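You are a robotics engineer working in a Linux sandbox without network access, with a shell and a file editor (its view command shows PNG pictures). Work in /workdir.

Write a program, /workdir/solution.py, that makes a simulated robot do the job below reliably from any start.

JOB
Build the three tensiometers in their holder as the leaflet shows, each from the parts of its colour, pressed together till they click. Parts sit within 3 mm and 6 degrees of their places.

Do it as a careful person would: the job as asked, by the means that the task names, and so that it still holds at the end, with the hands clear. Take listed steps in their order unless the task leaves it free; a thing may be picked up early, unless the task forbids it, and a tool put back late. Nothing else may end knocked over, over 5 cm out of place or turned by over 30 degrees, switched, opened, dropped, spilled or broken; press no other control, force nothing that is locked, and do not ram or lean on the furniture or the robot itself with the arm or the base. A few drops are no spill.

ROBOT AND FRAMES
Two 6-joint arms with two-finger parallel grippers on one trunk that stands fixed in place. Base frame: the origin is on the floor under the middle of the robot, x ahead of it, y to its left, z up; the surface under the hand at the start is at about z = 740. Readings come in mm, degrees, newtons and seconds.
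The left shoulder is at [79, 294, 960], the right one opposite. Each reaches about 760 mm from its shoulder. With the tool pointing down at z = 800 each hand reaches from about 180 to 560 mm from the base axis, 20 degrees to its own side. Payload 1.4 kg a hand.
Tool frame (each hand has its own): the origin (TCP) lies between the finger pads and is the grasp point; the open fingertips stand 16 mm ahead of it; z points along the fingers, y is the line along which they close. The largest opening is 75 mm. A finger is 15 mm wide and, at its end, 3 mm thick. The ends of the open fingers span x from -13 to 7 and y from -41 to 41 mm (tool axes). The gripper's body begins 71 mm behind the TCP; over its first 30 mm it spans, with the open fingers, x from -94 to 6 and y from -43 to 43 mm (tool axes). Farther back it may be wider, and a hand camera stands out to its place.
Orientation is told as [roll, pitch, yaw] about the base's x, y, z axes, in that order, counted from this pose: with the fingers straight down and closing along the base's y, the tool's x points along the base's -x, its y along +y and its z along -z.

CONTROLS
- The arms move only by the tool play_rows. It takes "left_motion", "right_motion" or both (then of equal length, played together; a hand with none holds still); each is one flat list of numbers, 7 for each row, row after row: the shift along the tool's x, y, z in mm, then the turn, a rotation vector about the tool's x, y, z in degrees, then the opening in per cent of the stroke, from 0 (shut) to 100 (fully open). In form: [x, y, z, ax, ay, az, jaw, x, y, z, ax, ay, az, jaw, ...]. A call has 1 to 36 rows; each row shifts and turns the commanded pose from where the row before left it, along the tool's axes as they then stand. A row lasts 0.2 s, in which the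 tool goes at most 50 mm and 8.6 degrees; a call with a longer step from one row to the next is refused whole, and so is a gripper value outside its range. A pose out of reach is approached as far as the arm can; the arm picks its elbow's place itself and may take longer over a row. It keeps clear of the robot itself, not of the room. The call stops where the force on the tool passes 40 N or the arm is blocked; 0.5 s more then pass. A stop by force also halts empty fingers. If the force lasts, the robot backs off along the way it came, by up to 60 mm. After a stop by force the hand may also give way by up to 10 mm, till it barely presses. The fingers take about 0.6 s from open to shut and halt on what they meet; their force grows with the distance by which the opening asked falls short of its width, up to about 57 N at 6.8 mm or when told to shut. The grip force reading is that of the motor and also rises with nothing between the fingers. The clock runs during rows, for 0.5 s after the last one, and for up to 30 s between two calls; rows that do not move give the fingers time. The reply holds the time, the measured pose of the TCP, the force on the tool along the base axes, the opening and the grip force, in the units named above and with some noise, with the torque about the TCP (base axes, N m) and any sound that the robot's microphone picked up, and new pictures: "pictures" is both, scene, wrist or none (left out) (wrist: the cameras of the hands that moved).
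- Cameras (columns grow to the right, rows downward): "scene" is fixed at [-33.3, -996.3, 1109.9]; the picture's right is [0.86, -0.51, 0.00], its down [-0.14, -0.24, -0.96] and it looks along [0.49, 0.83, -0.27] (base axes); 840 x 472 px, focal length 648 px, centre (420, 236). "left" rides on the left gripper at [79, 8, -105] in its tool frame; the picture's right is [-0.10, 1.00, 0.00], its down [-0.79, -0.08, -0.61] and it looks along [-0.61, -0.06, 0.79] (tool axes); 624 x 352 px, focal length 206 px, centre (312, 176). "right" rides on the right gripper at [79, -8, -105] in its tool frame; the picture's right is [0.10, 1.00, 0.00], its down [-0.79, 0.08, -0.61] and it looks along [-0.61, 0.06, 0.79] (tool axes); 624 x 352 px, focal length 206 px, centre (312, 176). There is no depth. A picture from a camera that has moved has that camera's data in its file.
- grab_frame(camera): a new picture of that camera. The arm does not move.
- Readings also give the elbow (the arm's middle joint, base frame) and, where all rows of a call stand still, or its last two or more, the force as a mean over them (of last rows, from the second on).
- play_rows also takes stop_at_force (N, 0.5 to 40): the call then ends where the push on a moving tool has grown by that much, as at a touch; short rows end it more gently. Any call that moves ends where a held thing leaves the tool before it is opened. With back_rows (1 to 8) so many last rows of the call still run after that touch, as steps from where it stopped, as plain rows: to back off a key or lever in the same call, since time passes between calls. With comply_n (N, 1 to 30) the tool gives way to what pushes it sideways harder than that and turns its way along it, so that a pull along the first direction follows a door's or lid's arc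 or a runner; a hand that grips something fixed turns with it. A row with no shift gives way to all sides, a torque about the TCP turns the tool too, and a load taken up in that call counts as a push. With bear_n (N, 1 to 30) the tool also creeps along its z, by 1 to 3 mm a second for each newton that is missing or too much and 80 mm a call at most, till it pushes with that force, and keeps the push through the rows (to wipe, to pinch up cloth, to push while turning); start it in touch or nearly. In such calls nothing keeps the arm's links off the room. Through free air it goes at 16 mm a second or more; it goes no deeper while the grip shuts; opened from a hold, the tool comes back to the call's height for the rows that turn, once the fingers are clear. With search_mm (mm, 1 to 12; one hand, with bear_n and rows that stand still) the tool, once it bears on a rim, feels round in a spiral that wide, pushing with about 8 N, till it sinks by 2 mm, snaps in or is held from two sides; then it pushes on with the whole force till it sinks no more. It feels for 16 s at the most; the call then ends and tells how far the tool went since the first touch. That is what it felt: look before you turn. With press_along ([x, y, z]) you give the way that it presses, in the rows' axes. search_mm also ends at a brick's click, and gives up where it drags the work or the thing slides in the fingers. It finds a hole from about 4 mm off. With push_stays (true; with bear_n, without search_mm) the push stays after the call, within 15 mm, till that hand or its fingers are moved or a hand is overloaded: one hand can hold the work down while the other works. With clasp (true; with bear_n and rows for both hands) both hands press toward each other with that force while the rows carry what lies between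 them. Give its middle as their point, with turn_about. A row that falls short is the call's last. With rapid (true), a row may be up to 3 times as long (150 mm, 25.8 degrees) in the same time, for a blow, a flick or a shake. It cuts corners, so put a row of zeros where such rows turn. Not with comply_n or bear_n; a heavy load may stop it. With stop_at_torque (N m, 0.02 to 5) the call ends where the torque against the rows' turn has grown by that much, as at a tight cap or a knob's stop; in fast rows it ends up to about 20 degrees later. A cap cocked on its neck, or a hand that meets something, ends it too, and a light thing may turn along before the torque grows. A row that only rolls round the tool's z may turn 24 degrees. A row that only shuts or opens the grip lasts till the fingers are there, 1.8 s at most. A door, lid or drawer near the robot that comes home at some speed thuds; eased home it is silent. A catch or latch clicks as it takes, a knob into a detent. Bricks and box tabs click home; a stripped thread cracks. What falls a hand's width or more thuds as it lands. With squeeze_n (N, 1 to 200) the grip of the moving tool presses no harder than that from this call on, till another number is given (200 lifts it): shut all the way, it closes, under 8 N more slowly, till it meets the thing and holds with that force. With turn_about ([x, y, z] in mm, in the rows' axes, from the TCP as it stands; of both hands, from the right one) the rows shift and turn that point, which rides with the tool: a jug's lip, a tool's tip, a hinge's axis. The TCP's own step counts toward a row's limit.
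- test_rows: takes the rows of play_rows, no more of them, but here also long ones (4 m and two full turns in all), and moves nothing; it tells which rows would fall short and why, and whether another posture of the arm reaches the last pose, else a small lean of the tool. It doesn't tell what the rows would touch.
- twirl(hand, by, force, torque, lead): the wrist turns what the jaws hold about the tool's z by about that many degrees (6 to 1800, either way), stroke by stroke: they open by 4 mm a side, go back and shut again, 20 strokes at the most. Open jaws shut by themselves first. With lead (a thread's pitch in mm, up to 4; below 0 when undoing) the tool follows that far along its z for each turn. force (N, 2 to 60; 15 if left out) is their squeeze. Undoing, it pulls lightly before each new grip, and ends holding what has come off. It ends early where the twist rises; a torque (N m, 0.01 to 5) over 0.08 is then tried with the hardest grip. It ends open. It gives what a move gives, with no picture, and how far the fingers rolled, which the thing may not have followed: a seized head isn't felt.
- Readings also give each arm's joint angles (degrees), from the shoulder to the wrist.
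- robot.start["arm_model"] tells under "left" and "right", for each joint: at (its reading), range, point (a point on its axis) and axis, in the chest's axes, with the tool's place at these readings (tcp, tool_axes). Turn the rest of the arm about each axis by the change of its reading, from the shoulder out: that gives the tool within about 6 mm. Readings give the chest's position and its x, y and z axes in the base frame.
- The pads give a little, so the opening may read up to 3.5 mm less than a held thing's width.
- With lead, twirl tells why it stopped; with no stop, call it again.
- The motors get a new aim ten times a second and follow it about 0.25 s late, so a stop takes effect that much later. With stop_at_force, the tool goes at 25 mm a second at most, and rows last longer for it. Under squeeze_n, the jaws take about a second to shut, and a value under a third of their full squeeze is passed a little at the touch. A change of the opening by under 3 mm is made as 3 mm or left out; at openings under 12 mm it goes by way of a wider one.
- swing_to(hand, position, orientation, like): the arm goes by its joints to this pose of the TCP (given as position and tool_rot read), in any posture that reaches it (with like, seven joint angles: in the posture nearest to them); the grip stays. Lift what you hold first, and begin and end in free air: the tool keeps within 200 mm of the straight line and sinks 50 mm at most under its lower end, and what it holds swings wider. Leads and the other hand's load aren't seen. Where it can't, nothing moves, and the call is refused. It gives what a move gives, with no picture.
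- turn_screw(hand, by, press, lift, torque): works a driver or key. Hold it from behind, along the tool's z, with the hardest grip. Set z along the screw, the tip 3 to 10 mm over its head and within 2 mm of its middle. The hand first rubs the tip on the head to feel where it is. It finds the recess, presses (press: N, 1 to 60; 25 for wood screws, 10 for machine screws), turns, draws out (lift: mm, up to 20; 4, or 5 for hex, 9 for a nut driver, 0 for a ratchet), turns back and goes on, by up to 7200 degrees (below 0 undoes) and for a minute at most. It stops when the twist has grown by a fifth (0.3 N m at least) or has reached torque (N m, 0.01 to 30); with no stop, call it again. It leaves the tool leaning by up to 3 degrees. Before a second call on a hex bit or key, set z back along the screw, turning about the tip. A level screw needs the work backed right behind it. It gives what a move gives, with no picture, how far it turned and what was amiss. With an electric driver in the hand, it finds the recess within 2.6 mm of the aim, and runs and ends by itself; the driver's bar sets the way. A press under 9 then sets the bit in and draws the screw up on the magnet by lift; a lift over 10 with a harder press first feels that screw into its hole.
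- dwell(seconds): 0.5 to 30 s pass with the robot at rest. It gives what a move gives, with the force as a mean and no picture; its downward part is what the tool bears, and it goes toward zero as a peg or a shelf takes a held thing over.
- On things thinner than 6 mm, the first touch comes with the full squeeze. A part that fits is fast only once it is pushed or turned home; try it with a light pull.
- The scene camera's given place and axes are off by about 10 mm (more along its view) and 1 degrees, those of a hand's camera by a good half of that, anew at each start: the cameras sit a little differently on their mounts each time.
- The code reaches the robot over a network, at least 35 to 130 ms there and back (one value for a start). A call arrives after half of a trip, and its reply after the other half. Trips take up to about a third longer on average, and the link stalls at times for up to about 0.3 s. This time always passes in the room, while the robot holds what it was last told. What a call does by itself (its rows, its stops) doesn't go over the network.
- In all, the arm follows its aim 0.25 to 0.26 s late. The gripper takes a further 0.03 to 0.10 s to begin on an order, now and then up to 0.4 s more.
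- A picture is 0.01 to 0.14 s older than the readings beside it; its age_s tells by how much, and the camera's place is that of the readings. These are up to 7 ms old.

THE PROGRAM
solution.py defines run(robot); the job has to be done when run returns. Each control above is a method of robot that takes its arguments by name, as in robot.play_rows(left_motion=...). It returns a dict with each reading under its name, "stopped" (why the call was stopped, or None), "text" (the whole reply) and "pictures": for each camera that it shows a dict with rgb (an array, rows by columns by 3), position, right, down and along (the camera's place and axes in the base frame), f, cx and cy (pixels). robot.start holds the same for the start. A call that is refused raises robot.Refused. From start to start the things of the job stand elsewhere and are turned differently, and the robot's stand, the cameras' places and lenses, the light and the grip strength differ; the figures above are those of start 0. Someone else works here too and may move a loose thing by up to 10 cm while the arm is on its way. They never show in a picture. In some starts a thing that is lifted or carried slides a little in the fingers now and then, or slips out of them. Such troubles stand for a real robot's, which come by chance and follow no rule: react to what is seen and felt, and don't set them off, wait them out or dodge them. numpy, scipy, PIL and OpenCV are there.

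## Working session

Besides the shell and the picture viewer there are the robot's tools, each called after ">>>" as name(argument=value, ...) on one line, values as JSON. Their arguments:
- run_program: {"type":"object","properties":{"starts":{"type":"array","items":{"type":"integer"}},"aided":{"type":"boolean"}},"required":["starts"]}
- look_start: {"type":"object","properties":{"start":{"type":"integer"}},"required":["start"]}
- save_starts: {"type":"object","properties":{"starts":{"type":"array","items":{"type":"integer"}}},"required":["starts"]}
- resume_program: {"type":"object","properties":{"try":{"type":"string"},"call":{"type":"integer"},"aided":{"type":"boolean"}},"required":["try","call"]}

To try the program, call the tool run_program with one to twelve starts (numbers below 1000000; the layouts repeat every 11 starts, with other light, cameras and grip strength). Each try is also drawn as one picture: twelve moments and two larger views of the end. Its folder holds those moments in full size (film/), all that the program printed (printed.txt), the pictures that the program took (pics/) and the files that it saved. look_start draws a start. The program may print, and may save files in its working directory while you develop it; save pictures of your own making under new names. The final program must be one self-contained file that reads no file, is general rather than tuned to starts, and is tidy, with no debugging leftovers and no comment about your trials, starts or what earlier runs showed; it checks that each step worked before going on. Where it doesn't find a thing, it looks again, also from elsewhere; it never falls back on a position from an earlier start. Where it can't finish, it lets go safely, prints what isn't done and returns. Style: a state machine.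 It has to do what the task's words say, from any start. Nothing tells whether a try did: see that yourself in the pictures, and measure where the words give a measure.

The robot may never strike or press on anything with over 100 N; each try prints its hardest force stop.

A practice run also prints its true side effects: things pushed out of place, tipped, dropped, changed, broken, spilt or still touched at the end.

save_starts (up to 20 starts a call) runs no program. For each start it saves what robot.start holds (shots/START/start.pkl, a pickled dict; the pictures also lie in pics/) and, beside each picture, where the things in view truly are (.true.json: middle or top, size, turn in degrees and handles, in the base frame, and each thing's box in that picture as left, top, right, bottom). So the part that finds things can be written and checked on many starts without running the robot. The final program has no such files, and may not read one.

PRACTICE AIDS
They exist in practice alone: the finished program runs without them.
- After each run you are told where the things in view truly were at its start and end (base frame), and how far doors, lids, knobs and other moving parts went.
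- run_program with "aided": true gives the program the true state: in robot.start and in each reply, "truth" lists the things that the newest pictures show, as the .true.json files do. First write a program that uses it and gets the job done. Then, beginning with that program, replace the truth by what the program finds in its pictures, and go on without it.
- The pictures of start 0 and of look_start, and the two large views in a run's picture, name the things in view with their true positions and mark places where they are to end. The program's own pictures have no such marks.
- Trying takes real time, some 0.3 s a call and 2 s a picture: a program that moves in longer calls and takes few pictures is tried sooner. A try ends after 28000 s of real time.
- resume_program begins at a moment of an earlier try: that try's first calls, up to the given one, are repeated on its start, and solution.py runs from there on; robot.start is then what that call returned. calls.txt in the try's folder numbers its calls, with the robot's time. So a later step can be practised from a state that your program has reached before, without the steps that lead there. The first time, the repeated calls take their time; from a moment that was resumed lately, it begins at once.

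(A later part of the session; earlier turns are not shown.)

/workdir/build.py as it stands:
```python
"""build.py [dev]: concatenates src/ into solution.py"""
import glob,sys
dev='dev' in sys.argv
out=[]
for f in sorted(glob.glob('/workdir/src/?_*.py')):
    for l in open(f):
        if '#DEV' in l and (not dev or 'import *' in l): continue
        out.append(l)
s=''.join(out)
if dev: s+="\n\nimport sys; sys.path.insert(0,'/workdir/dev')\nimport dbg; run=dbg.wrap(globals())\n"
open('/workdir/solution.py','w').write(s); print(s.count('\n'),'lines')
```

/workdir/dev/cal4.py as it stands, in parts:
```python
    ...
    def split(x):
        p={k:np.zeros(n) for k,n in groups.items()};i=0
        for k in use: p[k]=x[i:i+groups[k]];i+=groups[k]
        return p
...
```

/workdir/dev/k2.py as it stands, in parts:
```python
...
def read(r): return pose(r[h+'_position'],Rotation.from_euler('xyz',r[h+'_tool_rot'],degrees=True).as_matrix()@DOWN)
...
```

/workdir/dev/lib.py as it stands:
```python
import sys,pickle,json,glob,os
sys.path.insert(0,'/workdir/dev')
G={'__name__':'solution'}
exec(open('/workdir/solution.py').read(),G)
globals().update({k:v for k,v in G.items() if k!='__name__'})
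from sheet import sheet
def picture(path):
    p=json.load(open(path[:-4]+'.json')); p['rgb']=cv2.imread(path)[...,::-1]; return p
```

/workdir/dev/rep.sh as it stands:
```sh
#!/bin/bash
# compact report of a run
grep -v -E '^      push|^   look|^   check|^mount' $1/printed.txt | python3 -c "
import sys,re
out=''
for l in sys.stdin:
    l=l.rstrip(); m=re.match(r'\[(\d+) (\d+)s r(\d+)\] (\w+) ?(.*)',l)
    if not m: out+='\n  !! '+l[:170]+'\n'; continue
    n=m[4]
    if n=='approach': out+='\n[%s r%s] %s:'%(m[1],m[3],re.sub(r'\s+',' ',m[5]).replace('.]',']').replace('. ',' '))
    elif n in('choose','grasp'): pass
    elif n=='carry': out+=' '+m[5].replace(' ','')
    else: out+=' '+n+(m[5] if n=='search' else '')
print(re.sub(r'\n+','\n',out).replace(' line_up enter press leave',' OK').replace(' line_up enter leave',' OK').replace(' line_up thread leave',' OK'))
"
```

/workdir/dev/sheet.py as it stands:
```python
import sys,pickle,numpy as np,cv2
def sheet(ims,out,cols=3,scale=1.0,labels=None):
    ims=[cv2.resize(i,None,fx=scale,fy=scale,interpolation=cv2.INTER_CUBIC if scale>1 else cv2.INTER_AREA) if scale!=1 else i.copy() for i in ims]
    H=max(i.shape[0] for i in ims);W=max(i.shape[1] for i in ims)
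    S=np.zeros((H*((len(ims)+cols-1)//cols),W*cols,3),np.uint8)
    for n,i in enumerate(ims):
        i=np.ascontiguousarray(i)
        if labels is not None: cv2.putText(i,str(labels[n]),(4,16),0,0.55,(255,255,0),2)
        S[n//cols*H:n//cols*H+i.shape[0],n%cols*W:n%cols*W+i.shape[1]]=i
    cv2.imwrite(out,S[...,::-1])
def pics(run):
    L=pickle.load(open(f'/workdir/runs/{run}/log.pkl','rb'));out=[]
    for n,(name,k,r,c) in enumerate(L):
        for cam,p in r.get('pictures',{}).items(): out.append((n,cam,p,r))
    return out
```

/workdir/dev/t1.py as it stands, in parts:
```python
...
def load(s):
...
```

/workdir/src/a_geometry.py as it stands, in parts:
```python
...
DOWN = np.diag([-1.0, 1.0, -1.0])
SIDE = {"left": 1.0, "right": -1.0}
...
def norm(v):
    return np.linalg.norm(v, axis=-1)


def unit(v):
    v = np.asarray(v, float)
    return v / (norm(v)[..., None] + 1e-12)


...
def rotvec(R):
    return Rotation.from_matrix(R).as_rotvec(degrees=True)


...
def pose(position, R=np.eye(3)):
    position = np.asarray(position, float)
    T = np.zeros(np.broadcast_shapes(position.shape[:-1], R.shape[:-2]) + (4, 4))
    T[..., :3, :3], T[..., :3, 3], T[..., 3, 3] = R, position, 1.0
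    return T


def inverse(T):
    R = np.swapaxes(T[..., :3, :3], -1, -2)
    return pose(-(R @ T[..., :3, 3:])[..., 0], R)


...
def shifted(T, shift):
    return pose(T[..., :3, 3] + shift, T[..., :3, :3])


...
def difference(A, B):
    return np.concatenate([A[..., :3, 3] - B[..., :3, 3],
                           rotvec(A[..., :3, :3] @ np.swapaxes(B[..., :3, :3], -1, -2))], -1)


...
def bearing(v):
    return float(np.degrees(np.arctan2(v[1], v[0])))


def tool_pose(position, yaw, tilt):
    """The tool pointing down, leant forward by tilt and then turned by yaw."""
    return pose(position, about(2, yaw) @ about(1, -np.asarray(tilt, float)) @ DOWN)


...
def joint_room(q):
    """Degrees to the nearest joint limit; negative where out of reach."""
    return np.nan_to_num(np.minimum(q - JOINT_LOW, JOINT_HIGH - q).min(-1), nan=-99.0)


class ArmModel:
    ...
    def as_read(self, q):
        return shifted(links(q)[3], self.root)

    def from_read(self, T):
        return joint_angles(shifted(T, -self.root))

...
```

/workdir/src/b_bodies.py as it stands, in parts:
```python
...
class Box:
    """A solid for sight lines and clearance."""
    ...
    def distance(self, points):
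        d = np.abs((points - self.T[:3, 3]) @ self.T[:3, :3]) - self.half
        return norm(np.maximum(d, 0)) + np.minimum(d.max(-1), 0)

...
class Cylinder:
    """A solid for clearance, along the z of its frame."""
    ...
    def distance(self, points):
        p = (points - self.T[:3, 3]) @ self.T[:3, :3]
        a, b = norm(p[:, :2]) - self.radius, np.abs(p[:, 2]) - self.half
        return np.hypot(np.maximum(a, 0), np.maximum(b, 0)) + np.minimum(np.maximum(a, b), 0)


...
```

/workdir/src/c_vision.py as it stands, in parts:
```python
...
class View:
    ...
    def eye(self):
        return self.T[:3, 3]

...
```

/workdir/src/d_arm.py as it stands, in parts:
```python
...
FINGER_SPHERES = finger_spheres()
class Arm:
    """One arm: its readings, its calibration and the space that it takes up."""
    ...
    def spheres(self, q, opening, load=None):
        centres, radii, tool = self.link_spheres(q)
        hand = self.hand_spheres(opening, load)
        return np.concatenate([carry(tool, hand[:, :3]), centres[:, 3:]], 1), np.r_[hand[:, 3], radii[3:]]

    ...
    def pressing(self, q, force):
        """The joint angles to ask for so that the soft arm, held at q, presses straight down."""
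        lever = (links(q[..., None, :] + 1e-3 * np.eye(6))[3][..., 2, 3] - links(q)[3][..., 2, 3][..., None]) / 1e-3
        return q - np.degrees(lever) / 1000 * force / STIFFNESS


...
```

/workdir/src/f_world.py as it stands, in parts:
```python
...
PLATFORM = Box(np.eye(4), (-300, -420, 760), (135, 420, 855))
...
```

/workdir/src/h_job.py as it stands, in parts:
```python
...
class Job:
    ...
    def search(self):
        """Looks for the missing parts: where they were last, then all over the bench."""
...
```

View /workdir/v/a.png

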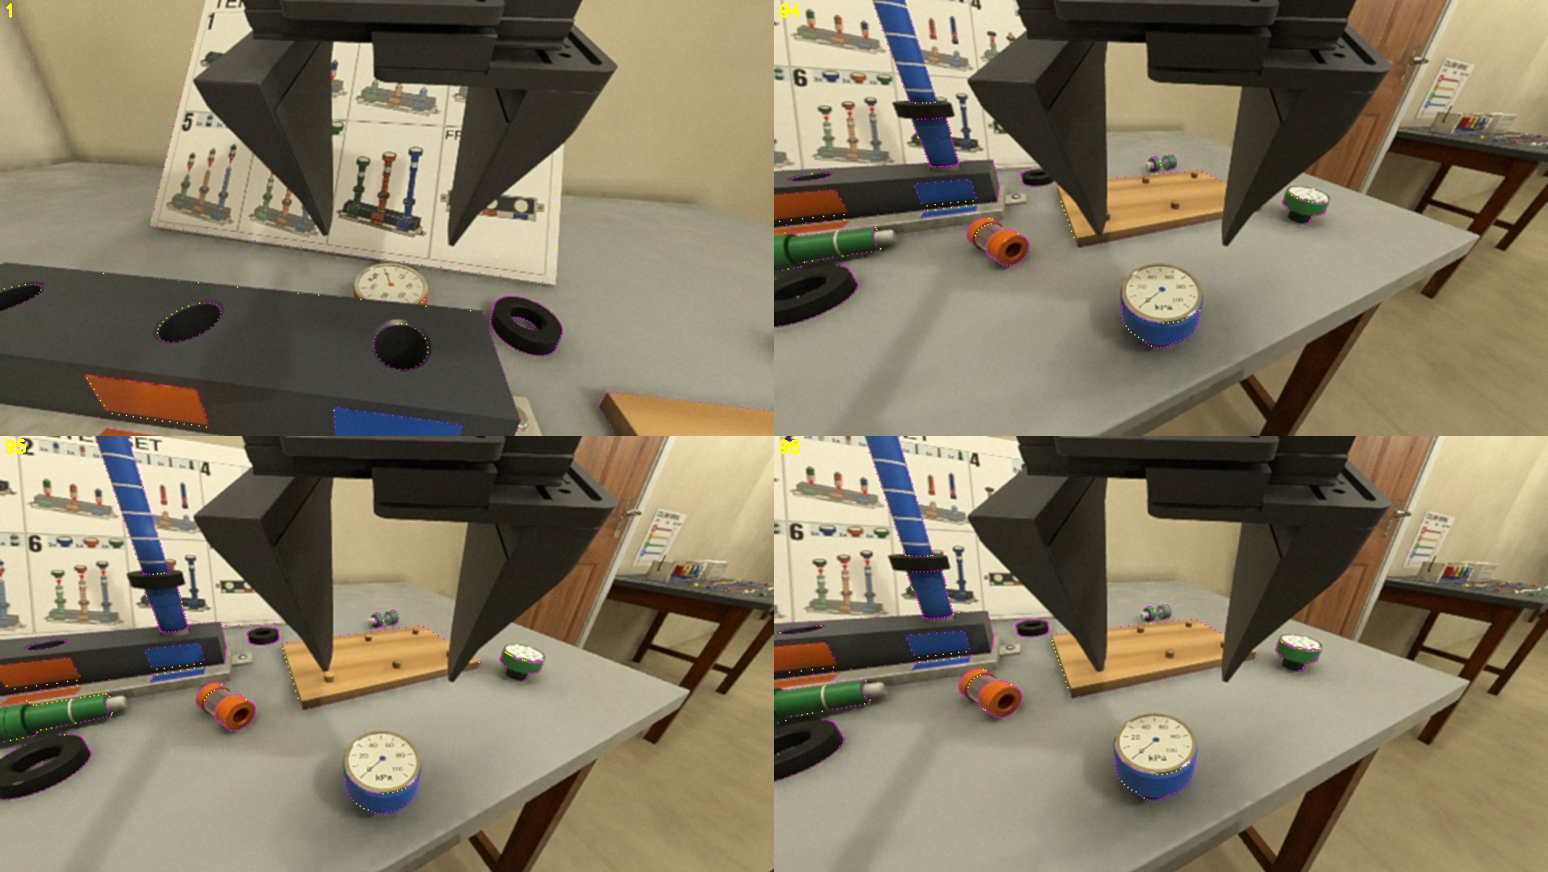

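```bash
cd /workdir; cat > /tmp/exp.py <<'E'
import pickle
rob=job.robot.r
rng=np.random.default_rng(1)
out=[]
for arm in job.drive.arms:
  n=0
  while n<150:
    T=tool_pose([rng.uniform(190,340),arm.side*rng.uniform(-150,600),rng.uniform(750,830)],0,0)
    p=T[:3,3]; b=bearing(p-arm.model.root)
    T=tool_pose(p,b+rng.uniform(-80,80),rng.uniform(-10,65))
    q=arm.model.from_read(T)
    if joint_room(q)<2: continue
    T0=shifted(T,[40,0,130])
    if joint_room(arm.model.from_read(T0))<2: continue
    n+=1
    rows=[];s=arm.read
    for g in (T0,T):
        d=inverse(s)@g; s=g; rows+=[*d[:3,3],*rotvec(d[:3,:3]),100]
    r=rob.test_rows(**{arm.hand+'_motion':[float(x) for x in rows]})
    out.append((arm.hand,T,q,r['text']))
pickle.dump(out,open('tests.pkl','wb'))
E
ls runs/024_start1/ck_00* | head -3; echo /workdir/runs/024_start1/ck_0032.pkl > /tmp/resume; cat /tmp/stop; python build.py dev
```

```text
runs/024_start1/ck_0032.pkl
runs/024_start1/ck_0034.pkl
runs/024_start1/ck_0036.pkl
9999
2284 lines
```

>>> resume_program(try="024_start1", call=32)

```text
start 1: the program ran to its end; ended at 94 s after 300 calls; force stops 0; side effects: none; picture: runs/026_start1/film.png
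truly, at the start (base frame, mm): ceramic cup middle [487.0, 44.0, 778.0], turned 62.0 degrees; drip collar middle [301.0, 23.0, 746.0], turned 11.0 degrees; ceramic cup middle [550.0, 353.0, 778.0], turned -140.0 degrees; drip collar middle [578.0, -290.0, 746.0], turned -93.0 degrees; ceramic cup middle [335.0, 32.0, 778.0], turned 125.0 degrees; drip collar middle [393.0, -143.0, 746.0], turned -31.0 degrees; shaft middle [444.0, -136.0, 751.0], turned -173.0 degrees; sight tube middle [575.0, -485.0, 753.0], turned 102.0 degrees; vacuum gauge middle [357.0, -571.0, 757.0], turned -76.0 degrees; shaft middle [535.0, 193.0, 807.0], turned -97.0 degrees; sight tube middle [410.0, -246.0, 753.0], turned 31.0 degrees; vacuum gauge middle [569.0, -197.0, 757.0], turned 155.0 degrees; shaft middle [545.0, 274.0, 827.0], turned -97.0 degrees; sight tube middle [358.0, -364.0, 753.0], turned -112.0 degrees; vacuum gauge middle [283.0, -340.0, 757.0], turned -113.0 degrees; cup rack middle [491.0, 199.0, 757.0], turned -97.0 degrees
truly, at the end (base frame, mm): ceramic cup middle [487.0, 44.0, 778.0], turned 62.0 degrees; drip collar middle [301.0, 23.0, 746.0], turned 11.0 degrees; drip collar middle [578.0, -290.0, 746.0], turned -93.0 degrees; ceramic cup middle [335.0, 32.0, 778.0], turned 125.0 degrees; drip collar middle [393.0, -143.0, 746.0], turned -31.0 degrees; shaft middle [444.0, -136.0, 751.0], turned -173.0 degrees; sight tube middle [575.0, -485.0, 753.0], turned 102.0 degrees; vacuum gauge middle [357.0, -571.0, 757.0], turned -76.0 degrees; shaft middle [535.0, 193.0, 807.0], turned -97.0 degrees; sight tube middle [410.0, -246.0, 753.0], turned 31.0 degrees; vacuum gauge middle [569.0, -197.0, 757.0], turned 155.0 degrees; shaft middle [545.0, 274.0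, 827.0], turned -97.0 degrees; sight tube middle [358.0, -364.0, 753.0], turned -112.0 degrees; vacuum gauge middle [283.0, -340.0, 757.0], turned -113.0 degrees; peg board middle [460.0, -425.0, 750.0], turned -90.0 degrees; cup rack middle [491.0, 199.0, 757.0], turned -97.0 degrees
END real 71 calls 32
```

```bash
cd /workdir; python - <<'E'
import pickle,collections,re
o=pickle.load(open('runs/026_start1/tests.pkl','rb'))
c=collections.Counter(re.sub(r'-?[\d.]+','N',t)[:400] for *_,t in o)
for k,v in c.most_common(8): print(v,k,'\n')
for h,T,q,t in o[:12]: print(h,T[:3,3].round(),q.round(),t[:250])
E
```

```text
207 every row is in reach 

36 left hand would fall short: row N (row N: the arm would meet the robot's body; short by N mm and N degrees; no clear posture reaches the last pose from here; it does with the tool turned by [N, N, N] degrees about the base axes) 

32 right hand would fall short: row N (row N: the arm would meet the robot's body; short by N mm and N degrees; no clear posture reaches the last pose from here; it does with the tool turned by [N, N, N] degrees about the base axes) 

12 left hand would fall short: row N (row N: the arm would meet the robot's body; short by N mm and N degrees; no clear posture reaches the last pose from here) 

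9 right hand would fall short: row N (row N: the arm would meet the robot's body; short by N mm and N degrees; no clear posture reaches the last pose from here) 

2 left hand would fall short: row N (row N: the arm would meet the robot's body; short by N mm and N degrees; another posture of the arm reaches the last pose) 

1 right hand would fall short: row N, N (row N: joint N at its end (N is at the shoulder); short by N mm and N degrees; no clear posture reaches the last pose from here) 

1 right hand would fall short: row N, N (row N: the arm would meet the robot's body; short by N mm and N degrees; no clear posture reaches the last pose from here) 

left [267. 563. 762.] [ 53.  30. 119.  26.  13. -71.] every row is in reach
left [253. 471. 783.] [ 43.  30. 117.  40.  -1.  -6.] every row is in reach
left [303. 254. 776.] [-10.  13. 141.  16.   9. -44.] every row is in reach
left [258. -49. 782.] [-62.  40.  96.  37.  -7.  45.] every row is in reach
left [303.  60. 789.] [ -66.   39.  113.   44.   61. -108.] left hand would fall short: row 2 (row 2: the arm would meet the robot's body; short by 27.0 mm and 0.0 degrees; another posture of the arm reaches the last pose)
left [299. 256. 772.] [ 21.  22. 156.  -6. -62.  81.] every row is in reach
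left [267. -63. 800.] [-67.  30. 114.  12.  27. -45.] left hand would fall short: row 2 (row 2: the arm would meet the robot's body; short by 27.0 mm and 0.0 degrees; no clear posture reaches the last pose from here; it does with the tool turned by [4.0, 14.0, 0.0] degrees about the base axes)
left [286. 489. 797.] [ 57.  11. 158. -25. -41.  41.] every row is in reach
left [266. 233. 810.] [ 10.   0. 157.  16. -51.  81.] every row is in reach
left [292. 440. 765.] [ 36.  24. 130.  23.   3. -44.] every row is in reach
left [202. 491. 819.] [ 46.  -0. 144.  26.  23. -65.] every row is in reach
left [ 231. -145.  802.] [-78.  35. 116. -14.  34. -30.] left hand would fall short: row 2 (row 2: the arm would meet the robot's body; short by 66.0 mm and 0.0 degrees; no clear posture reaches the last pose from here; it does with the tool turned by [17.0, 25.0, 0.0] degrees about the base axes)
```

```bash
cd /workdir; cat > dev/body.py <<'E'
exec(open('/workdir/dev/lib.py').read())
import re
o=pickle.load(open('runs/026_start1/tests.pkl','rb'))
A={h:Arm(h) for h in SIDE}
rows=[]
for h,T,q,t in o:
    m=re.search(r'short by ([\d.]+) mm',t); short=float(m[1]) if m else 0
    if 'row 1' in t: continue
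    # pose at which it stops
    Ts=shifted(T,unit([40,0,130])*short)
    a=A[h]; qs=a.model.from_read(Ts)
    c,r=a.spheres(qs,75.); c=c[0]
    d=PLATFORM.distance(c)-r; k=d.argmin()
    nf=2*len(FINGER_SPHERES); npalm=len(a.palm)
    name='finger' if k<nf else 'cam' if k<nf+9 else 'palm%d'%(k-nf) if k<nf+npalm else 'link%d'%(k-nf-npalm)
    rows.append((short,d[k],name,c[k].round(),h))
bad=sorted([r for r in rows if r[0]>0],key=lambda r:-r[1]); good=sorted([r for r in rows if r[0]==0],key=lambda r:r[1])
print('BAD');[print('%.0f gap %.1f'%r[:2],*r[2:]) for r in bad[:14]+bad[14::7]]
print('GOOD');[print('%.0f gap %.1f'%r[:2],*r[2:]) for r in good[:16]]
E
python dev/body.py
```

```text
BAD
106 gap 98.6 cam [141. 291. 961.] left
70 gap 71.7 finger [208. 206. 870.] left
78 gap 70.3 cam [136. 304. 933.] left
37 gap 58.7 finger [ 196. -336.  817.] right
41 gap 31.2 cam [  91. -365.  894.] right
10 gap 30.0 finger [ 172. -170.  852.] left
46 gap 29.5 finger [ 165. -127.  867.] left
37 gap 27.6 cam [171. -88. 841.] left
39 gap 27.5 finger [164. 109. 866.] right
60 gap 27.5 finger [166. 297. 869.] left
9 gap 27.3 finger [ 165. -119.  866.] left
40 gap 27.2 finger [169.  44. 838.] right
27 gap 27.1 cam [170.  -9. 798.] left
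70 gap 26.7 finger [ 164. -310.  868.] right
55 gap 26.5 cam [169. -61. 853.] right
52 gap 25.9 cam [169.  59. 848.] left
17 gap 25.1 finger [167. 389. 859.] left
51 gap 23.7 finger [ 157. -323.  873.] right
14 gap 18.8 cam [ 129. -298.  882.] right
54 gap 8.7 cam [151. 210. 858.] left
44 gap 3.3 cam [146. 197. 859.] left
23 gap -1.6 cam [126. 375. 861.] left
27 gap -3.1 cam [106. -14. 860.] right
79 gap -3.5 cam [119. 104. 859.] left
98 gap -4.6 cam [134. 113. 858.] left
GOOD
0 gap -1.6 cam [ 131. -384.  861.] right
0 gap -1.3 cam [ 121. -376.  862.] right
0 gap 7.8 cam [ 129. -213.  871.] right
0 gap 10.7 cam [ 137. -386.  874.] right
0 gap 14.8 cam [ 131. -443.  806.] right
0 gap 16.4 cam [ 139. -444.  808.] right
0 gap 17.6 cam [ 157. -175.  868.] right
0 gap 19.1 cam [162.  28. 767.] right
0 gap 21.9 cam [143. 438. 877.] left
0 gap 22.4 cam [146. 443. 871.] left
0 gap 22.6 cam [ 161. -431.  866.] right
0 gap 24.5 finger [165. 418. 864.] left
0 gap 25.5 cam [169. -93. 782.] right
0 gap 25.6 cam [160. 374. 878.] left
0 gap 26.4 finger [166. -80. 864.] right
0 gap 27.0 cam [124. 449. 874.] left
```

```bash
cd /workdir; cat > dev/body2.py <<'E'
exec(open('/workdir/dev/lib.py').read())
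import re
o=[x for x in pickle.load(open('runs/026_start1/tests.pkl','rb')) if 'row 1' not in x[3]]
A={h:Arm(h) for h in SIDE}
S=[A[h].spheres(q,75.) for h,T,q,t in o]; bad=np.array(['short' in t for *_,t in o])
C=np.array([s[0][0] for s in S]); r=S[0][1]; root=np.array([A[h].model.root for h,*_ in o])
res=[]
for x1,z1,yh in itertools.product((155,158,161,164),(850,855,860,870,880),(340,360,380,400,420)):
    g=(Box(np.eye(4),(-300,-yh,760),(x1,yh,z1)).distance(C.reshape(-1,3)).reshape(len(o),-1)-r).min(1)
    for R in (55,65,75,85,95):
        g2=(Cylinder(np.eye(4),-110,35,R).distance((C-root[:,None]).reshape(-1,3)).reshape(len(o),-1)-r).min(1)
        p=np.minimum(g,g2)<0.3
        res.append((3*(bad&~p).sum()+(p&~bad).sum(),(bad&~p).sum(),(p&~bad).sum(),x1,z1,yh,R))
for x in sorted(res)[:12]: print(*x)
_,_,_,x1,z1,yh,R=sorted(res)[0]
g=(Box(np.eye(4),(-300,-yh,760),(x1,yh,z1)).distance(C.reshape(-1,3)).reshape(len(o),-1)-r).min(1)
g2=(Cylinder(np.eye(4),-110,35,R).distance((C-root[:,None]).reshape(-1,3)).reshape(len(o),-1)-r).min(1)
p=np.minimum(g,g2)<0.3
for k in np.flatnonzero(p!=bad): print(o[k][0],o[k][1][:3,3].round(),o[k][2].round(),g[k].round(),g2[k].round(),o[k][3][-150:][:100])
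E
python dev/body2.py
```

```text
8 1 5 164 850 420 55
8 1 5 164 850 420 65
9 1 6 164 850 420 75
10 1 7 164 855 420 55
10 1 7 164 855 420 65
10 2 4 161 855 420 55
10 2 4 161 855 420 65
11 1 8 164 855 420 75
11 2 5 161 855 420 75
11 3 2 161 850 420 55
11 3 2 161 850 420 65
12 1 9 164 860 420 55
left [224. 429. 806.] [ 47.   7. 141.  32.   1. -50.] -0.0 60.0 every row is in reach
left [254. 389. 812.] [ 60.  12. 150.  31. -60. 106.] -1.0 58.0 every row is in reach
right [305. -38. 771.] [ 66.  42. 109.  39. -57. 103.] -10.0 47.0 every row is in reach
right [ 314. -154.  780.] [ 52.  22. 144.   2. -54.  74.] -3.0 53.0 every row is in reach
right [ 206. -576.  783.] [-60.  15. 162. -45.  -4.   4.] 5.0 41.0 .0 mm and 0.0 degrees; no clear posture reaches the last pose from here; it does with the tool turne
right [ 235. -469.  796.] [-38.  -2. 156.  -0. -16.  29.] -2.0 53.0 every row is in reach
```

```bash
cd /workdir; rm /tmp/exp.py; cat > dev/presses.py <<'E'
import sys,re
for run in sys.argv[1:]:
    L=open(run+'/printed.txt').read().split('\n'); ap=''
    for i,l in enumerate(L):
        if '] approach' in l: m=re.search(r'approach (\w+ \w+) .* (left|right) lean (\S+) (h\d+)',l); ap=' '.join(m.groups())
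        if l.endswith('] press '):
            P=[]
            for k in L[i+1:]:
                if not k.startswith('      push'): break
                P.append(re.sub(r'\s+',' ',k))
            print(run[-6:],ap,'|',P[-1][6:130] if P else '')
E
python dev/presses.py runs/024_start*; awk '/approach blue tube at \[ 336/,/^\[505 /' runs/024_start0/printed.txt | cut -c1-150 | sed -n '8,60p'
```

```text
start0 orange shaft left 38 h57 | 0.0 48N h -5.0 [-0.4 -1.4 0. -0.3 0.4 -0.1] [-4. 4. 10.] snap stopped in row 2 (left hand): the arm was blocked; the command
start0 blue shaft left 60 h122 | 0.0 24N h -13.8 [-4.7 5. -0.1 2.1 1.5 0.2] [ 3. -2. 17.] snap 
start0 orange tube right 90 h8 | 0.0 28N h -12.6 [-2.9 -0.3 0.3 -1.4 2.7 0.4] [ 2. -0. 20.] snap 
start0 blue tube right 60 h8 | 0.0 36N h 1.8 [ 5.6 0.8 -0.2 0.7 -1.4 -0.1] [1. 1. 3.] stopped in row 2 (right hand): the arm was blocked; the commanded pos
start0 blue tube right 22 h35 | 0.0 44N h -11.0 [-6.8 0.2 0.1 -0.8 2.8 0.2] [ 2. -0. 28.] snap 
start0 orange gauge right 30 h22 | 0.0 18N h -3.3 [-5. -3.2 0.1 -0.6 1.2 -0.2] [-3. -1. 15.] snap 
start0 blue gauge right 30 h22 | 0.0 20N h -3.2 [-8.8 -1.9 0.1 -0.2 2.3 0.2] [-1. 0. 18.] snap 
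start1 blue shaft left 60 h122 | 0.0 26N h -14.8 [-3.9 4.4 0.2 2.1 1.9 -0.3] [-1. 1. 18.] snap 
start1 blue tube right 60 h39 | 0.0 32N h 0.1 [-0.2 0.1 -0. -0.1 -0.4 0.3] [-2. -0. 3.] snap stopped in row 2 (right hand): the arm was blocked; the command
start3 green shaft right 90 h44 | 0.0 24N h -8.4 [-1.6 -3.3 0.1 -2.3 1.9 -0.3] [ 1. 1. 22.] snap 
start3 orange shaft left 38 h81 | 0.0 24N h -8.1 [-4.5 3.4 -0. 0.8 1.1 -0.1] [ 2. -3. 15.] snap 
start3 blue shaft left 60 h122 | 0.0 30N h -1.8 [ 1.4 -3.2 -0.1 -0.7 -0.4 -0.1] [-3. 4. 4.] stopped in row 2 (left hand): the arm was blocked; the commanded 
start3 blue shaft right 15 h120 | 0.0 28N h -5.2 [-1.9 -0.6 -0.1 -0.5 0.7 0.1] [-2. -0. 17.] snap 
start3 green tube right 68 h39 | 0.0 22N h -10.1 [-5.1 -5. 0.2 -1.6 2.2 -0.3] [ 2. 2. 16.] snap 
start3 orange tube right 60 h39 | 0.0 32N h -1.0 [ 1.8 -1.4 -0. -0.2 -0.4 -0.2] [-2. -1. 3.] snap stopped in row 2 (right hand): the arm was blocked; the comm
start3 green gauge left 30 h22 | 0.0 24N h -4.9 [-4.7 3.6 0. 1.4 1.1 0.1] [-3. 2. 16.] snap 
start3 orange gauge right 30 h22 | 0.0 32N h -7.4 [-7.2 -3. 0.2 -1. 2.7 -0.1] [ 1. 1. 24.] snap 
   look 77 target [41 55] c [ 518.3 -208.3  859.5] t0.1 load 0.52 d [0. 0. 0. 0.] lean 53
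   look 78 target [52 64] c [ 518.7 -207.5  859.4] t0.5 load 0.43 d [ 0.1 -0.  -0.2  0.3] lean 54
[455 697s r693] enter 
      push 6.8 0N h 7.3 [-1.6 -0.2  0.  -0.   0.3 -0. ] [-0. -1.  1.]  
      push 2.3 0N h 3.9 [ 0.4 -0.3 -0.   0.1 -0.1  0. ] [-1.  0.  2.]  
      push 0.0 0N h 3.4 [ 2.3  0.3 -0.1  0.2 -0.7  0. ] [-0.  0.  3.]  
      push 0.0 2N h 2.9 [ 2.3  1.7 -0.1  0.1 -0.9  0. ] [ 2. -1.  3.]  
      push 0.0 4N h 2.2 [ 1.6  0.3 -0.1  0.  -0.8 -0. ] [-1.  0.  3.]  
[460 702s r700] press 
      push 0.0 8N h 0.1 [-0.2  0.5 -0.   0.1 -0.1 -0.1] [-1.  1.  7.]  
      push 0.0 12N h -2.2 [-1.1  0.1  0.1  0.   0.4 -0.1] [-1.  0. 11.]  
      push 0.0 16N h -3.5 [-1.3 -0.3  0.1  0.2  0.7 -0.1] [-0.  0. 14.]  
      push 0.0 20N h -6.8 [-4.5 -1.   0.2 -0.1  1.5 -0. ] [-0.  1. 17.]  
      push 0.0 24N h -11.6 [-7.5 -1.8  0.4 -0.2  2.7 -0. ] [ 2.  1. 19.]  
      push 0.0 28N h -13.0 [-8.  -2.1  0.4 -0.3  2.9 -0. ] [ 3.  2. 22.]  
      push 0.0 32N h -13.7 [-8.8 -2.4  0.5 -0.3  3.4  0.1] [ 4.  2. 26.]  
      push 0.0 36N h 1.8 [ 5.6  0.8 -0.2  0.7 -1.4 -0.1] [1. 1. 3.]  stopped in row 2 (right hand): the arm was blocked; the commanded pose is now the
[468 710s r713] leave 
   look 79 target [66 72] c [ 516.  -208.6  859.4] t0.8
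   check 70/89 [3.9 0.8 2.8] 0.7
[471 714s r717] choose 
[471 714s r718] approach blue tube at [ 518. -208.  987.] t1 right lean 22 h35 cost 1.3 open 40 -> STACK
   look 80 target [72 85] c [ 520.1 -208.3  987.8] t0.5
   look 81 target [ 91 107] c [ 520.4 -208.1  987.3] t0.6
[478 724s r725] grasp 
   look 82 load 0.78 d [-0.4  0.7 -0.7  0.8] lean 23
[481 728s r730] carry w 24.9
[482 729s r731] line_up 
   look 83 target [64 75] c [ 516.6 -208.4  859.2] t0.1 load 0.72 d [-0.1  0.7 -0.8  1.2] lean 24
   look 84 target [74 80] c [ 516.  -208.6  859.2] t0.5 load 0.79 d [-0.5  0.7 -0.8  0.7] lean 23
[488 736s r738] enter 
      push 6.8 0N h 5.9 [-1.1 -0.5  0.  -0.   0.5  0. ] [ 0.  0. -0.]  
      push 0.9 0N h 2.3 [ 1.9 -0.2 -0.   0.1 -0.3  0. ] [2. 0. 4.]  
[490 738s r741] press 
      push 0.0 4N h 0.9 [-0.6 -0.1  0.  -0.1  0.2 -0. ] [-3. -1.  3.]  
      push 0.0 8N h 0.0 [-0.9 -0.3  0.   0.   0.3 -0.1] [-4. -1.  5.]  
      push 0.0 12N h -0.7 [-1.  -0.2  0.  -0.1  0.4 -0. ] [-3. -2.  8.]  
      push 0.0 16N h -1.2 [-2.   0.9  0.  -0.3  0.5  0. ] [-3. -1. 12.]  
      push 0.0 20N h -1.8 [-2.9 -0.   0.  -0.3  0.9  0.1] [-3. -1. 13.]  
      push 0.0 24N h -2.5 [-3.1  0.2  0.  -0.4  1.   0.1] [-2.  0. 18.]  
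      push 0.0 28N h -4.5 [-4.2  0.   0.1 -0.5  1.5  0.1] [-2. -0. 20.]  
      push 0.0 32N h -5.5 [-4.6 -0.5  0.1 -0.6  2.  -0. ] [-2. -1. 22.]  
      push 0.0 36N h -7.5 [-5.5 -0.8  0.1 -0.6  2.1 -0. ] [ 1.  0. 25.]  
      push 0.0 40N h -9.5 [-6.4 -1.   0.1 -0.6  2.5  0.1] [ 3. -0. 25.]  
      push 0.0 44N h -11.0 [-6.8  0.2  0.1 -0.8  2.8  0.2] [ 2. -0. 28.] snap 
[501 748s r754] leave 
      push 0.0 0N h 0.3 [ 0.2 -0.   0.  -0.   0.4 -0.2] [-5. -1. -3.]  
   look 85 target [55 68] c [ 515.9 -208.9  859.2] t0.2
   check 77/86 [1.7 0.4 1.2] 0.2
[505 756s r762] choose 
```

```bash
cd /workdir; cat > dev/blocked.py <<'E'
exec(open('/workdir/dev/lib.py').read())
import re
A={h:Arm(h) for h in SIDE}
def rd(line):
    m=re.match(r'\d+ \S+ (\w+) \d+ (\[.*?\]) (\[.*?\]).* F (\[.*?\])',line); h=m[1]
    R=Rotation.from_euler('xyz',eval(m[3]),degrees=True).as_matrix()
    return h,pose(eval(m[2]),R@DOWN),eval(m[4])
for run in sys.argv[1:]:
    L=open(run+'/printed.txt').read().split('\n'); log=open(run+'/log.txt').read().split('\n')
    for i,l in enumerate(L):
        if l.endswith('] press '):
            c=int(l[1:].split()[0]); P=[]
            for k in L[i+1:]:
                if not k.startswith('      push'): break
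                P.append(k)
            h,T0,_=rd(log[c-1]); a=A[h]; q0=a.model.from_read(T0)
            blocked='blocked' in P[-1]
            j=len(P)-1-blocked
            F=float(re.search(r'(\d+)N',P[j])[1]); _,T,f=rd(log[c+j]); q=a.model.from_read(T)
            cmd=a.pressing(q0,F); d=difference(a.model.as_read(cmd),T)
            print(run[-6:],'B' if blocked else '-','F',F,'fz',f[2],'lag mm %.0f deg %.0f'%(norm(d[:3]),norm(d[3:])),'joints',(cmd-q).round(1),'moved',(q-q0).round(1))
E
python dev/blocked.py runs/024_start*
```

```text
start0 B F 44.0 fz 24.7 lag mm 114 deg 25 joints [-0.   1.3  4.1 19.4 -0.3 -0.1] moved [ 0.   2.4 -1.8  3.4 -0.6  0. ]
start0 - F 24.0 fz 17.0 lag mm 101 deg 21 joints [-0.   1.   2.8 16.9 -0.1 -0.1] moved [ 0.   1.3 -1.3  3.2  0.2  0. ]
start0 - F 28.0 fz 19.7 lag mm 86 deg 22 joints [ 0.1  1.9  1.3 18.7 -0.1 -0.7] moved [-0.1 -0.1  0.   4.4  0.6  0.9]
start0 B F 32.0 fz 25.8 lag mm 103 deg 24 joints [ 0.4  2.1  0.8 20.8 -0.3  0.1] moved [-0.4 -0.1  1.1  2.7  0.7  0.1]
start0 - F 44.0 fz 27.5 lag mm 44 deg 12 joints [-0.3  2.5 -0.   9.2  0.5  0. ] moved [ 0.3  0.3  1.9  0.6 -0.2  0.1]
start0 - F 18.0 fz 15.2 lag mm 28 deg 7 joints [ 0.2  2.2 -1.4  6.6 -0.2 -0.1] moved [-0.2 -1.   2.2  0.1  0.2  0. ]
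start0 - F 20.0 fz 18.3 lag mm 34 deg 8 joints [ 0.1  1.4  0.5  6.5 -0.4  0.1] moved [-0.1 -0.1  0.5  1.7  0.5 -0. ]
start1 - F 26.0 fz 18.0 lag mm 109 deg 23 joints [-0.   1.8  1.8 19.2  0.4 -0.3] moved [ 0.   0.6 -0.1  2.6 -0.3  0.1]
start1 B F 28.0 fz 24.1 lag mm 98 deg 25 joints [-0.1  3.7 -2.  22.9  0.3  0.2] moved [ 0.1 -1.9  3.8  0.7 -0.1 -0.4]
start3 - F 24.0 fz 21.7 lag mm 63 deg 17 joints [ 0.3  2.3  0.8 12.4 -0.8 -1.9] moved [-0.3 -0.6  0.2  5.2 -0.1  1.7]
start3 - F 24.0 fz 15.3 lag mm 68 deg 14 joints [-0.3  0.8  2.4 11.2  0.9  0.1] moved [ 0.3  1.3 -1.1  1.9 -0.8 -0.1]
start3 B F 26.0 fz 18.5 lag mm 113 deg 23 joints [-0.1  1.6  2.3 19.4  0.7 -0. ] moved [ 0.1  0.8 -0.6  2.8 -0.1  0.1]
start3 - F 28.0 fz 17.4 lag mm 23 deg 4 joints [ 0.  -0.8  4.3  0.5 -0.5 -0. ] moved [-0.   2.6 -3.2  2.5 -0.2 -0.2]
start3 - F 22.0 fz 15.9 lag mm 95 deg 20 joints [ 0.   1.   2.  16.5  0.2 -0.3] moved [-0.   0.6 -0.8  3.4 -0.2  0.1]
start3 B F 28.0 fz 24.0 lag mm 103 deg 23 joints [-0.   1.7  0.8 20.6  0.6  0.2] moved [ 0.   0.2  0.9  2.8 -0.4 -0.5]
start3 - F 24.0 fz 15.5 lag mm 44 deg 11 joints [-0.   2.9 -2.   9.9 -0.   0.1] moved [ 0.  -1.1  3.1 -0.4  0.1 -0.1]
start3 - F 32.0 fz 23.9 lag mm 52 deg 13 joints [ 0.1  1.9  0.4 10.6  0.  -0.5] moved [-0.1  0.2  1.1  1.   0.2  0.1]
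```

```bash
cd /workdir; dev/rep.sh runs/024_start3 | cut -c1-200 | sed -n '8,22p'; grep -n -B14 -A10 'check' runs/024_start3/printed.txt | awk '/thread/,/choose/' | cut -c1-130 | tail -0; grep -n 'check' runs/024_start*/printed.txt | cut -d/ -f2,3 | sed 's/printed.txt://' | tr -s ' ' | cut -c5- | tr '\n' ';'; ls /tmp/*.py dev/
```

```text
[205 r335] blue shaft at [ 514 -204 894] t1 right lean 15 h120 cost 0.8 open 34 -> STACK: w19.0 OK
[234 r371] drip collar at [362 -73 745] t0 right lean 22 h12 cost 0.7 open 56 -> STACK: w38.8 OK
[258 r407] drip collar at [321 111 745] t0 left lean 45 h13 cost 0.8 open 56 -> STACK: w40.5 line_up thread try_again w41.2 OK search['drip collar'] search['drip collar']
[390 r671] drip collar at [ 409 -274 745] t0 right lean 38 h13 cost 0.8 open 56 -> STACK: w40.3 OK
[413 r708] drip collar at [ 439 -388 762] t82 right lean -90 h2 cost 2.9 open 49 -> [355 -73 762] t90: search['drip collar'] search['drip collar']
[467 r854] drip collar at [608 40 767] t95 right lean -53 h8 cost 0.8 open 56 -> [340 -58 762] t90: search['drip collar']
[469 r858] drip collar at [619 -56 763] t103 left lean -45 h9 cost 1.2 open 49 -> [340 -58 762] t90: search['drip collar'] search['drip collar']
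[523 r1001] drip collar at [593 -48 761] t90 right lean -53 h7 cost 2.3 open 49 -> [355 77 762] t90: search['drip collar']
[527 r1011] drip collar at [ 593 -252 767] t94 right lean 105 h6 cost 1.2 open 56 -> [ 340 -538 762] t90: search['drip collar'] search['drip collar'] abandon
[581 r1141] green tube at [ 313 -366 752] t90 right lean 68 h39 cost 4.0 open 40 -> STACK: w25.0 OK
[612 r1185] orange tube at [ 303 -443 752] t89 right lean 60 h39 cost 3.8 open 40 -> STACK: w25.0 OK search['drip collar'] search['drip collar']
[737 r1486] green gauge at [ 351 -170 758] t1 left lean 30 h22 cost 1.1 open 62 -> STACK: w47.0 OK
[764 r1523] orange gauge at [ 571 -342 758] t1 right lean 30 h22 cost 1.2 open 62 -> STACK: w46.8 OK inspect
  !! green [  3.9  -3.2 203.9]
  !! orange [  2.3   0.4 244. ]
start0/33: check 60;start0/56: check 69;start0/99: check 53;start0/159: check 86;start0/183: check 70;start0/233: check 68;start0/302: check 61;start0/341: check 58;start0/369: check 70;start0/398: check 77;start0/422: check 52;start0/447: check 58;start1/197: check 84;start1/224: check 53;start1/394: check 57;start1/422: check 82;start3/27: check 55;start3/48: check 61;start3/69: check 58;start3/93: check 89;start3/118: check 76;start3/145: check 80;start3/170: check 65;start3/189: check 65;start3/253: check 11;start3/255: check 14;start3/257: check 14;start3/307: check 42;start3/441: check 75;start3/467: check 69;start3/543: check 52;start3/571: check 51;/tmp/t.py

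dev/:
E1.pkl
__pycache__
blocked.py
body.py
body2.py
bot.py
c1.py
cal1.py
cal2.py
cal3.py
cal4.py
dbg.py
e1.py
f1.py
g1.py
g2.py
k1.py
k2.py
kin.py
lay.py
lib.py
m1.py
m2.py
m3.py
m4.py
mask_left.npy
mask_right.npy
p1.py
p2.py
p3.py
presses.py
rep.sh
s1.py
sh1.py
sheet.py
t1.py
t2.py
t3.py
t4.py
t5.py
t6.py
tools.py
vis.py
xb.py
```

```bash
cd /workdir; sed -n '236,260p' runs/024_start3/printed.txt | cut -c1-130; python - <<'E'
import cv2,sys,re
sys.path.insert(0,'dev')
from sheet import sheet
t=open('runs/024_start3/printed.txt').read().split('\n')
n=[int(x) for x in re.findall(r'look (\d+)','\n'.join(t[235:258]))][-4:]
sheet([cv2.imread(f'runs/024_start3/L{k:03d}.jpg')[...,::-1] for k in n],'v/a.png',cols=2,scale=0.62,labels=n)
E
```

```text
      push 83.0 0N h 82.1 [0.3 0.2 0.  0.  0.1 0.1] [-4.  3. -2.]  
      push 83.0 0N h 80.1 [-0.4  0.5  0.1  0.3  0.4  0.1] [ 4. -4.  0.]  
      push 73.5 0N h 78.5 [ 5.2 -4.2 -0.4 -1.2 -1.3  0.1] [ 5. -4.  4.]  
      push 83.0 0N h 81.1 [-0.1 -0.1  0.   0.   0.1  0. ] [-1.  2. -1.]  
      push 97.0 0N h 94.9 [0.1 0.8 0.  0.1 0.2 0.2] [-2.  1. -1.]  
[312 474s r475] try_again 
[313 476s r476] carry w 41.2
[314 476s r477] line_up 
   look 55 target [72 86] c [ 512.9 -109.2  839.7] t0.3 load 0.86 d [ 1.3 -0.2  0.7 -3.1] lean 42
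   look 56 target [ 88 108] c [ 512.9 -108.9  839.7] t0.3 load 0.82 d [ 1.3 -0.1  0.7 -2.9] lean 42
[321 484s r485] thread 
      push 83.0 0N h 88.1 [ 3.3 -3.5 -0.3 -1.  -1.1 -0.1] [ 3. -4.  4.]  
      push 73.5 0N h 75.2 [ 1.4 -2.3 -0.1 -0.4 -0.5 -0.1] [-3.  2. -0.]  
   look 57 target [92 99] c [ 512.9 -108.6  839.7] t0.4 load 0.79 d [0. 0. 0. 0.] lean 31
      push 48.8 0N h 65.1 [ 13.4 -12.5   3.4  -3.2  -3.6  -0. ] [-1.  1.  9.]  
[325 491s r493] leave 
   look 58 target [65 97] c [ 512.8 -109.2  839.7] t0.6
   check 11/58 [ 0.5 -0.   5.1] 0.9
   look 59 target [65 89] c [ 512.7 -108.9  839.7] t0.4
   check 14/53 [0.2 0.7 7.1] 1.9
   look 60 target [69 96] c [ 513.3 -108.7  839.7] t0.8
   check 14/70 [-0.2  0.   0.3] 2.2
   look 61 target [21 67] c [ 513.3 -108.7  839.7] t0.8
[336 516s r511] choose 
[336 516s r511] search ['drip collar']
```

View /workdir/v/a.png

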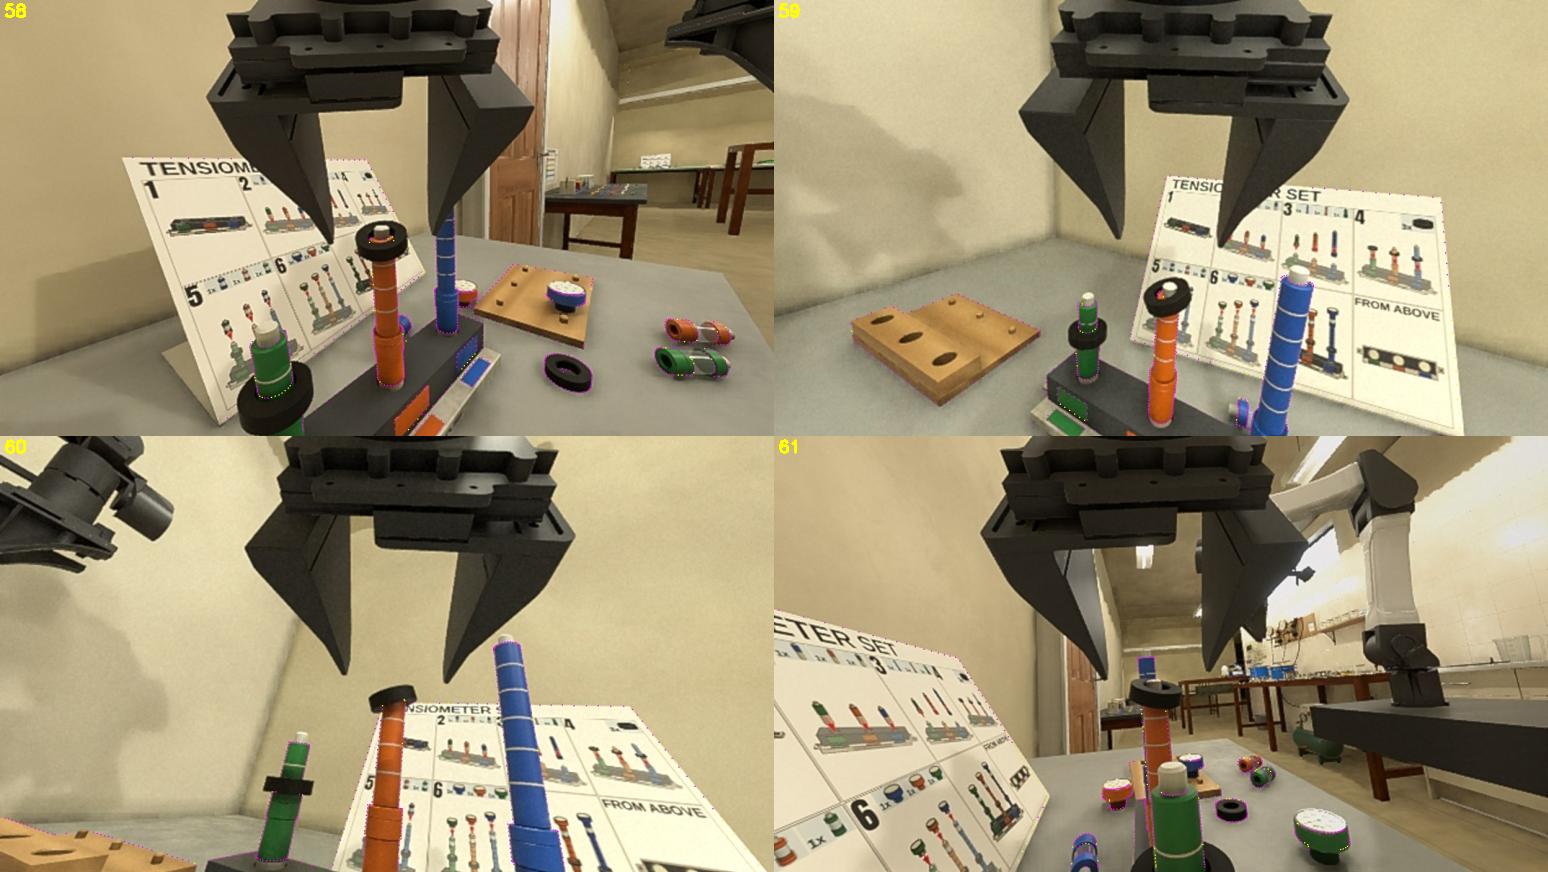

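```bash
cd /workdir; sed -n '201,214p' runs/024_start1/log.txt | cut -c1-150; awk '/^\[203 /,/^\[216 /' runs/024_start1/printed.txt | cut -c1-150; grep -h 'carry w' runs/024_start*/printed.txt | awk '{print $NF}' | sort -n | tr '\n' ' '
```

```text
201 526.7 left 19 [293.7, 299.6, 1018.4] [0.0, -7.3, -0.1] w 33.8 g 0.0 F [4.0, 0.4, 2.5]  
202 530.7 right 17 [266.6, -4.0, 818.4] [3.5, -39.3, 46.2] w 55.8 g 0.1 F [-0.8, 0.1, 1.2]  
203 531.7 right 2 [266.6, -4.0, 818.4] [3.6, -39.2, 46.2] w 55.8 g 0.0 F [0.4, 0.0, 0.2]  
204 533.6 right 3 [266.5, -6.6, 818.0] [3.5, -38.9, 46.2] w 55.8 g 0.0 F [0.0, 1.9, 0.2]  
205 534.5 right 2 [266.3, -6.6, 817.9] [3.5, -38.9, 46.2] w 55.8 g 0.0 F [0.3, 0.8, -0.6]  
206 536.2 right 4 [266.8, -47.5, 783.2] [2.6, -32.4, 46.7] w 55.8 g 0.0 F [1.0, 0.9, 1.0]  
207 537.2 right 2 [267.5, -47.8, 781.8] [2.2, -32.1, 47.4] w 55.8 g 0.0 F [-1.6, -1.5, 1.3]  
208 538.2 right 2 [267.6, -47.8, 781.8] [2.2, -32.1, 47.4] w 55.8 g 0.0 F [-1.3, -1.5, 1.3]  
209 540.0 right 5 [272.8, -40.6, 763.2] [2.3, -31.7, 47.0] w 55.6 g 0.0 F [-3.0, -4.7, 6.7]  
210 541.0 right 2 [273.5, -41.1, 762.7] [2.5, -31.6, 46.7] w 55.6 g 0.1 F [-4.5, -5.2, 12.8]  
211 542.0 right 2 [272.8, -40.5, 762.9] [2.5, -31.5, 46.9] w 55.6 g 0.1 F [-5.3, -5.6, 14.3]  
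212 547.8 right 2 [273.0, -39.2, 762.7] [2.5, -32.0, 47.1] w 50.2 g 3.8 F [-4.4, -7.3, 17.0]  
213 548.8 right 2 [273.5, -38.7, 763.0] [2.5, -32.3, 47.1] w 56.2 g 0.1 F [-2.6, -4.2, 13.8]  
214 550.2 right 4 [273.5, -38.7, 763.0] [2.5, -32.3, 47.1] w 56.2 g 0.1 F [-2.8, -4.4, 14.2]  
[203 532s r529] choose 
[203 532s r529] search ['drip collar']
[203 532s r530] choose 
[203 532s r530] approach drip collar at [278. -47. 746.] t0 right lean 30 h12 cost 0.8 open 56 -> STACK
   look 70 target [ 95 102] c [277.6 -47.5 745.7] t0.1
   look 71 target [70 70] c [277.8 -47.  745.7] t0.2
[211 542s r537] grasp 
setback: the fingers did not meet the drip collar as expected
[213 549s r541] recover 
   look 72
[216 553s r544] choose 
18.7 18.8 18.8 18.9 19.0 19.0 19.1 22.8 22.8 22.8 22.9 22.9 22.9 23.0 24.8 24.9 25.0 25.0 25.1 25.1 25.6 38.5 38.8 38.9 39.1 39.8 40.3 40.5 40.8 40.9 41.1 41.2 41.4 46.8 46.9 46.9 47.0 
```

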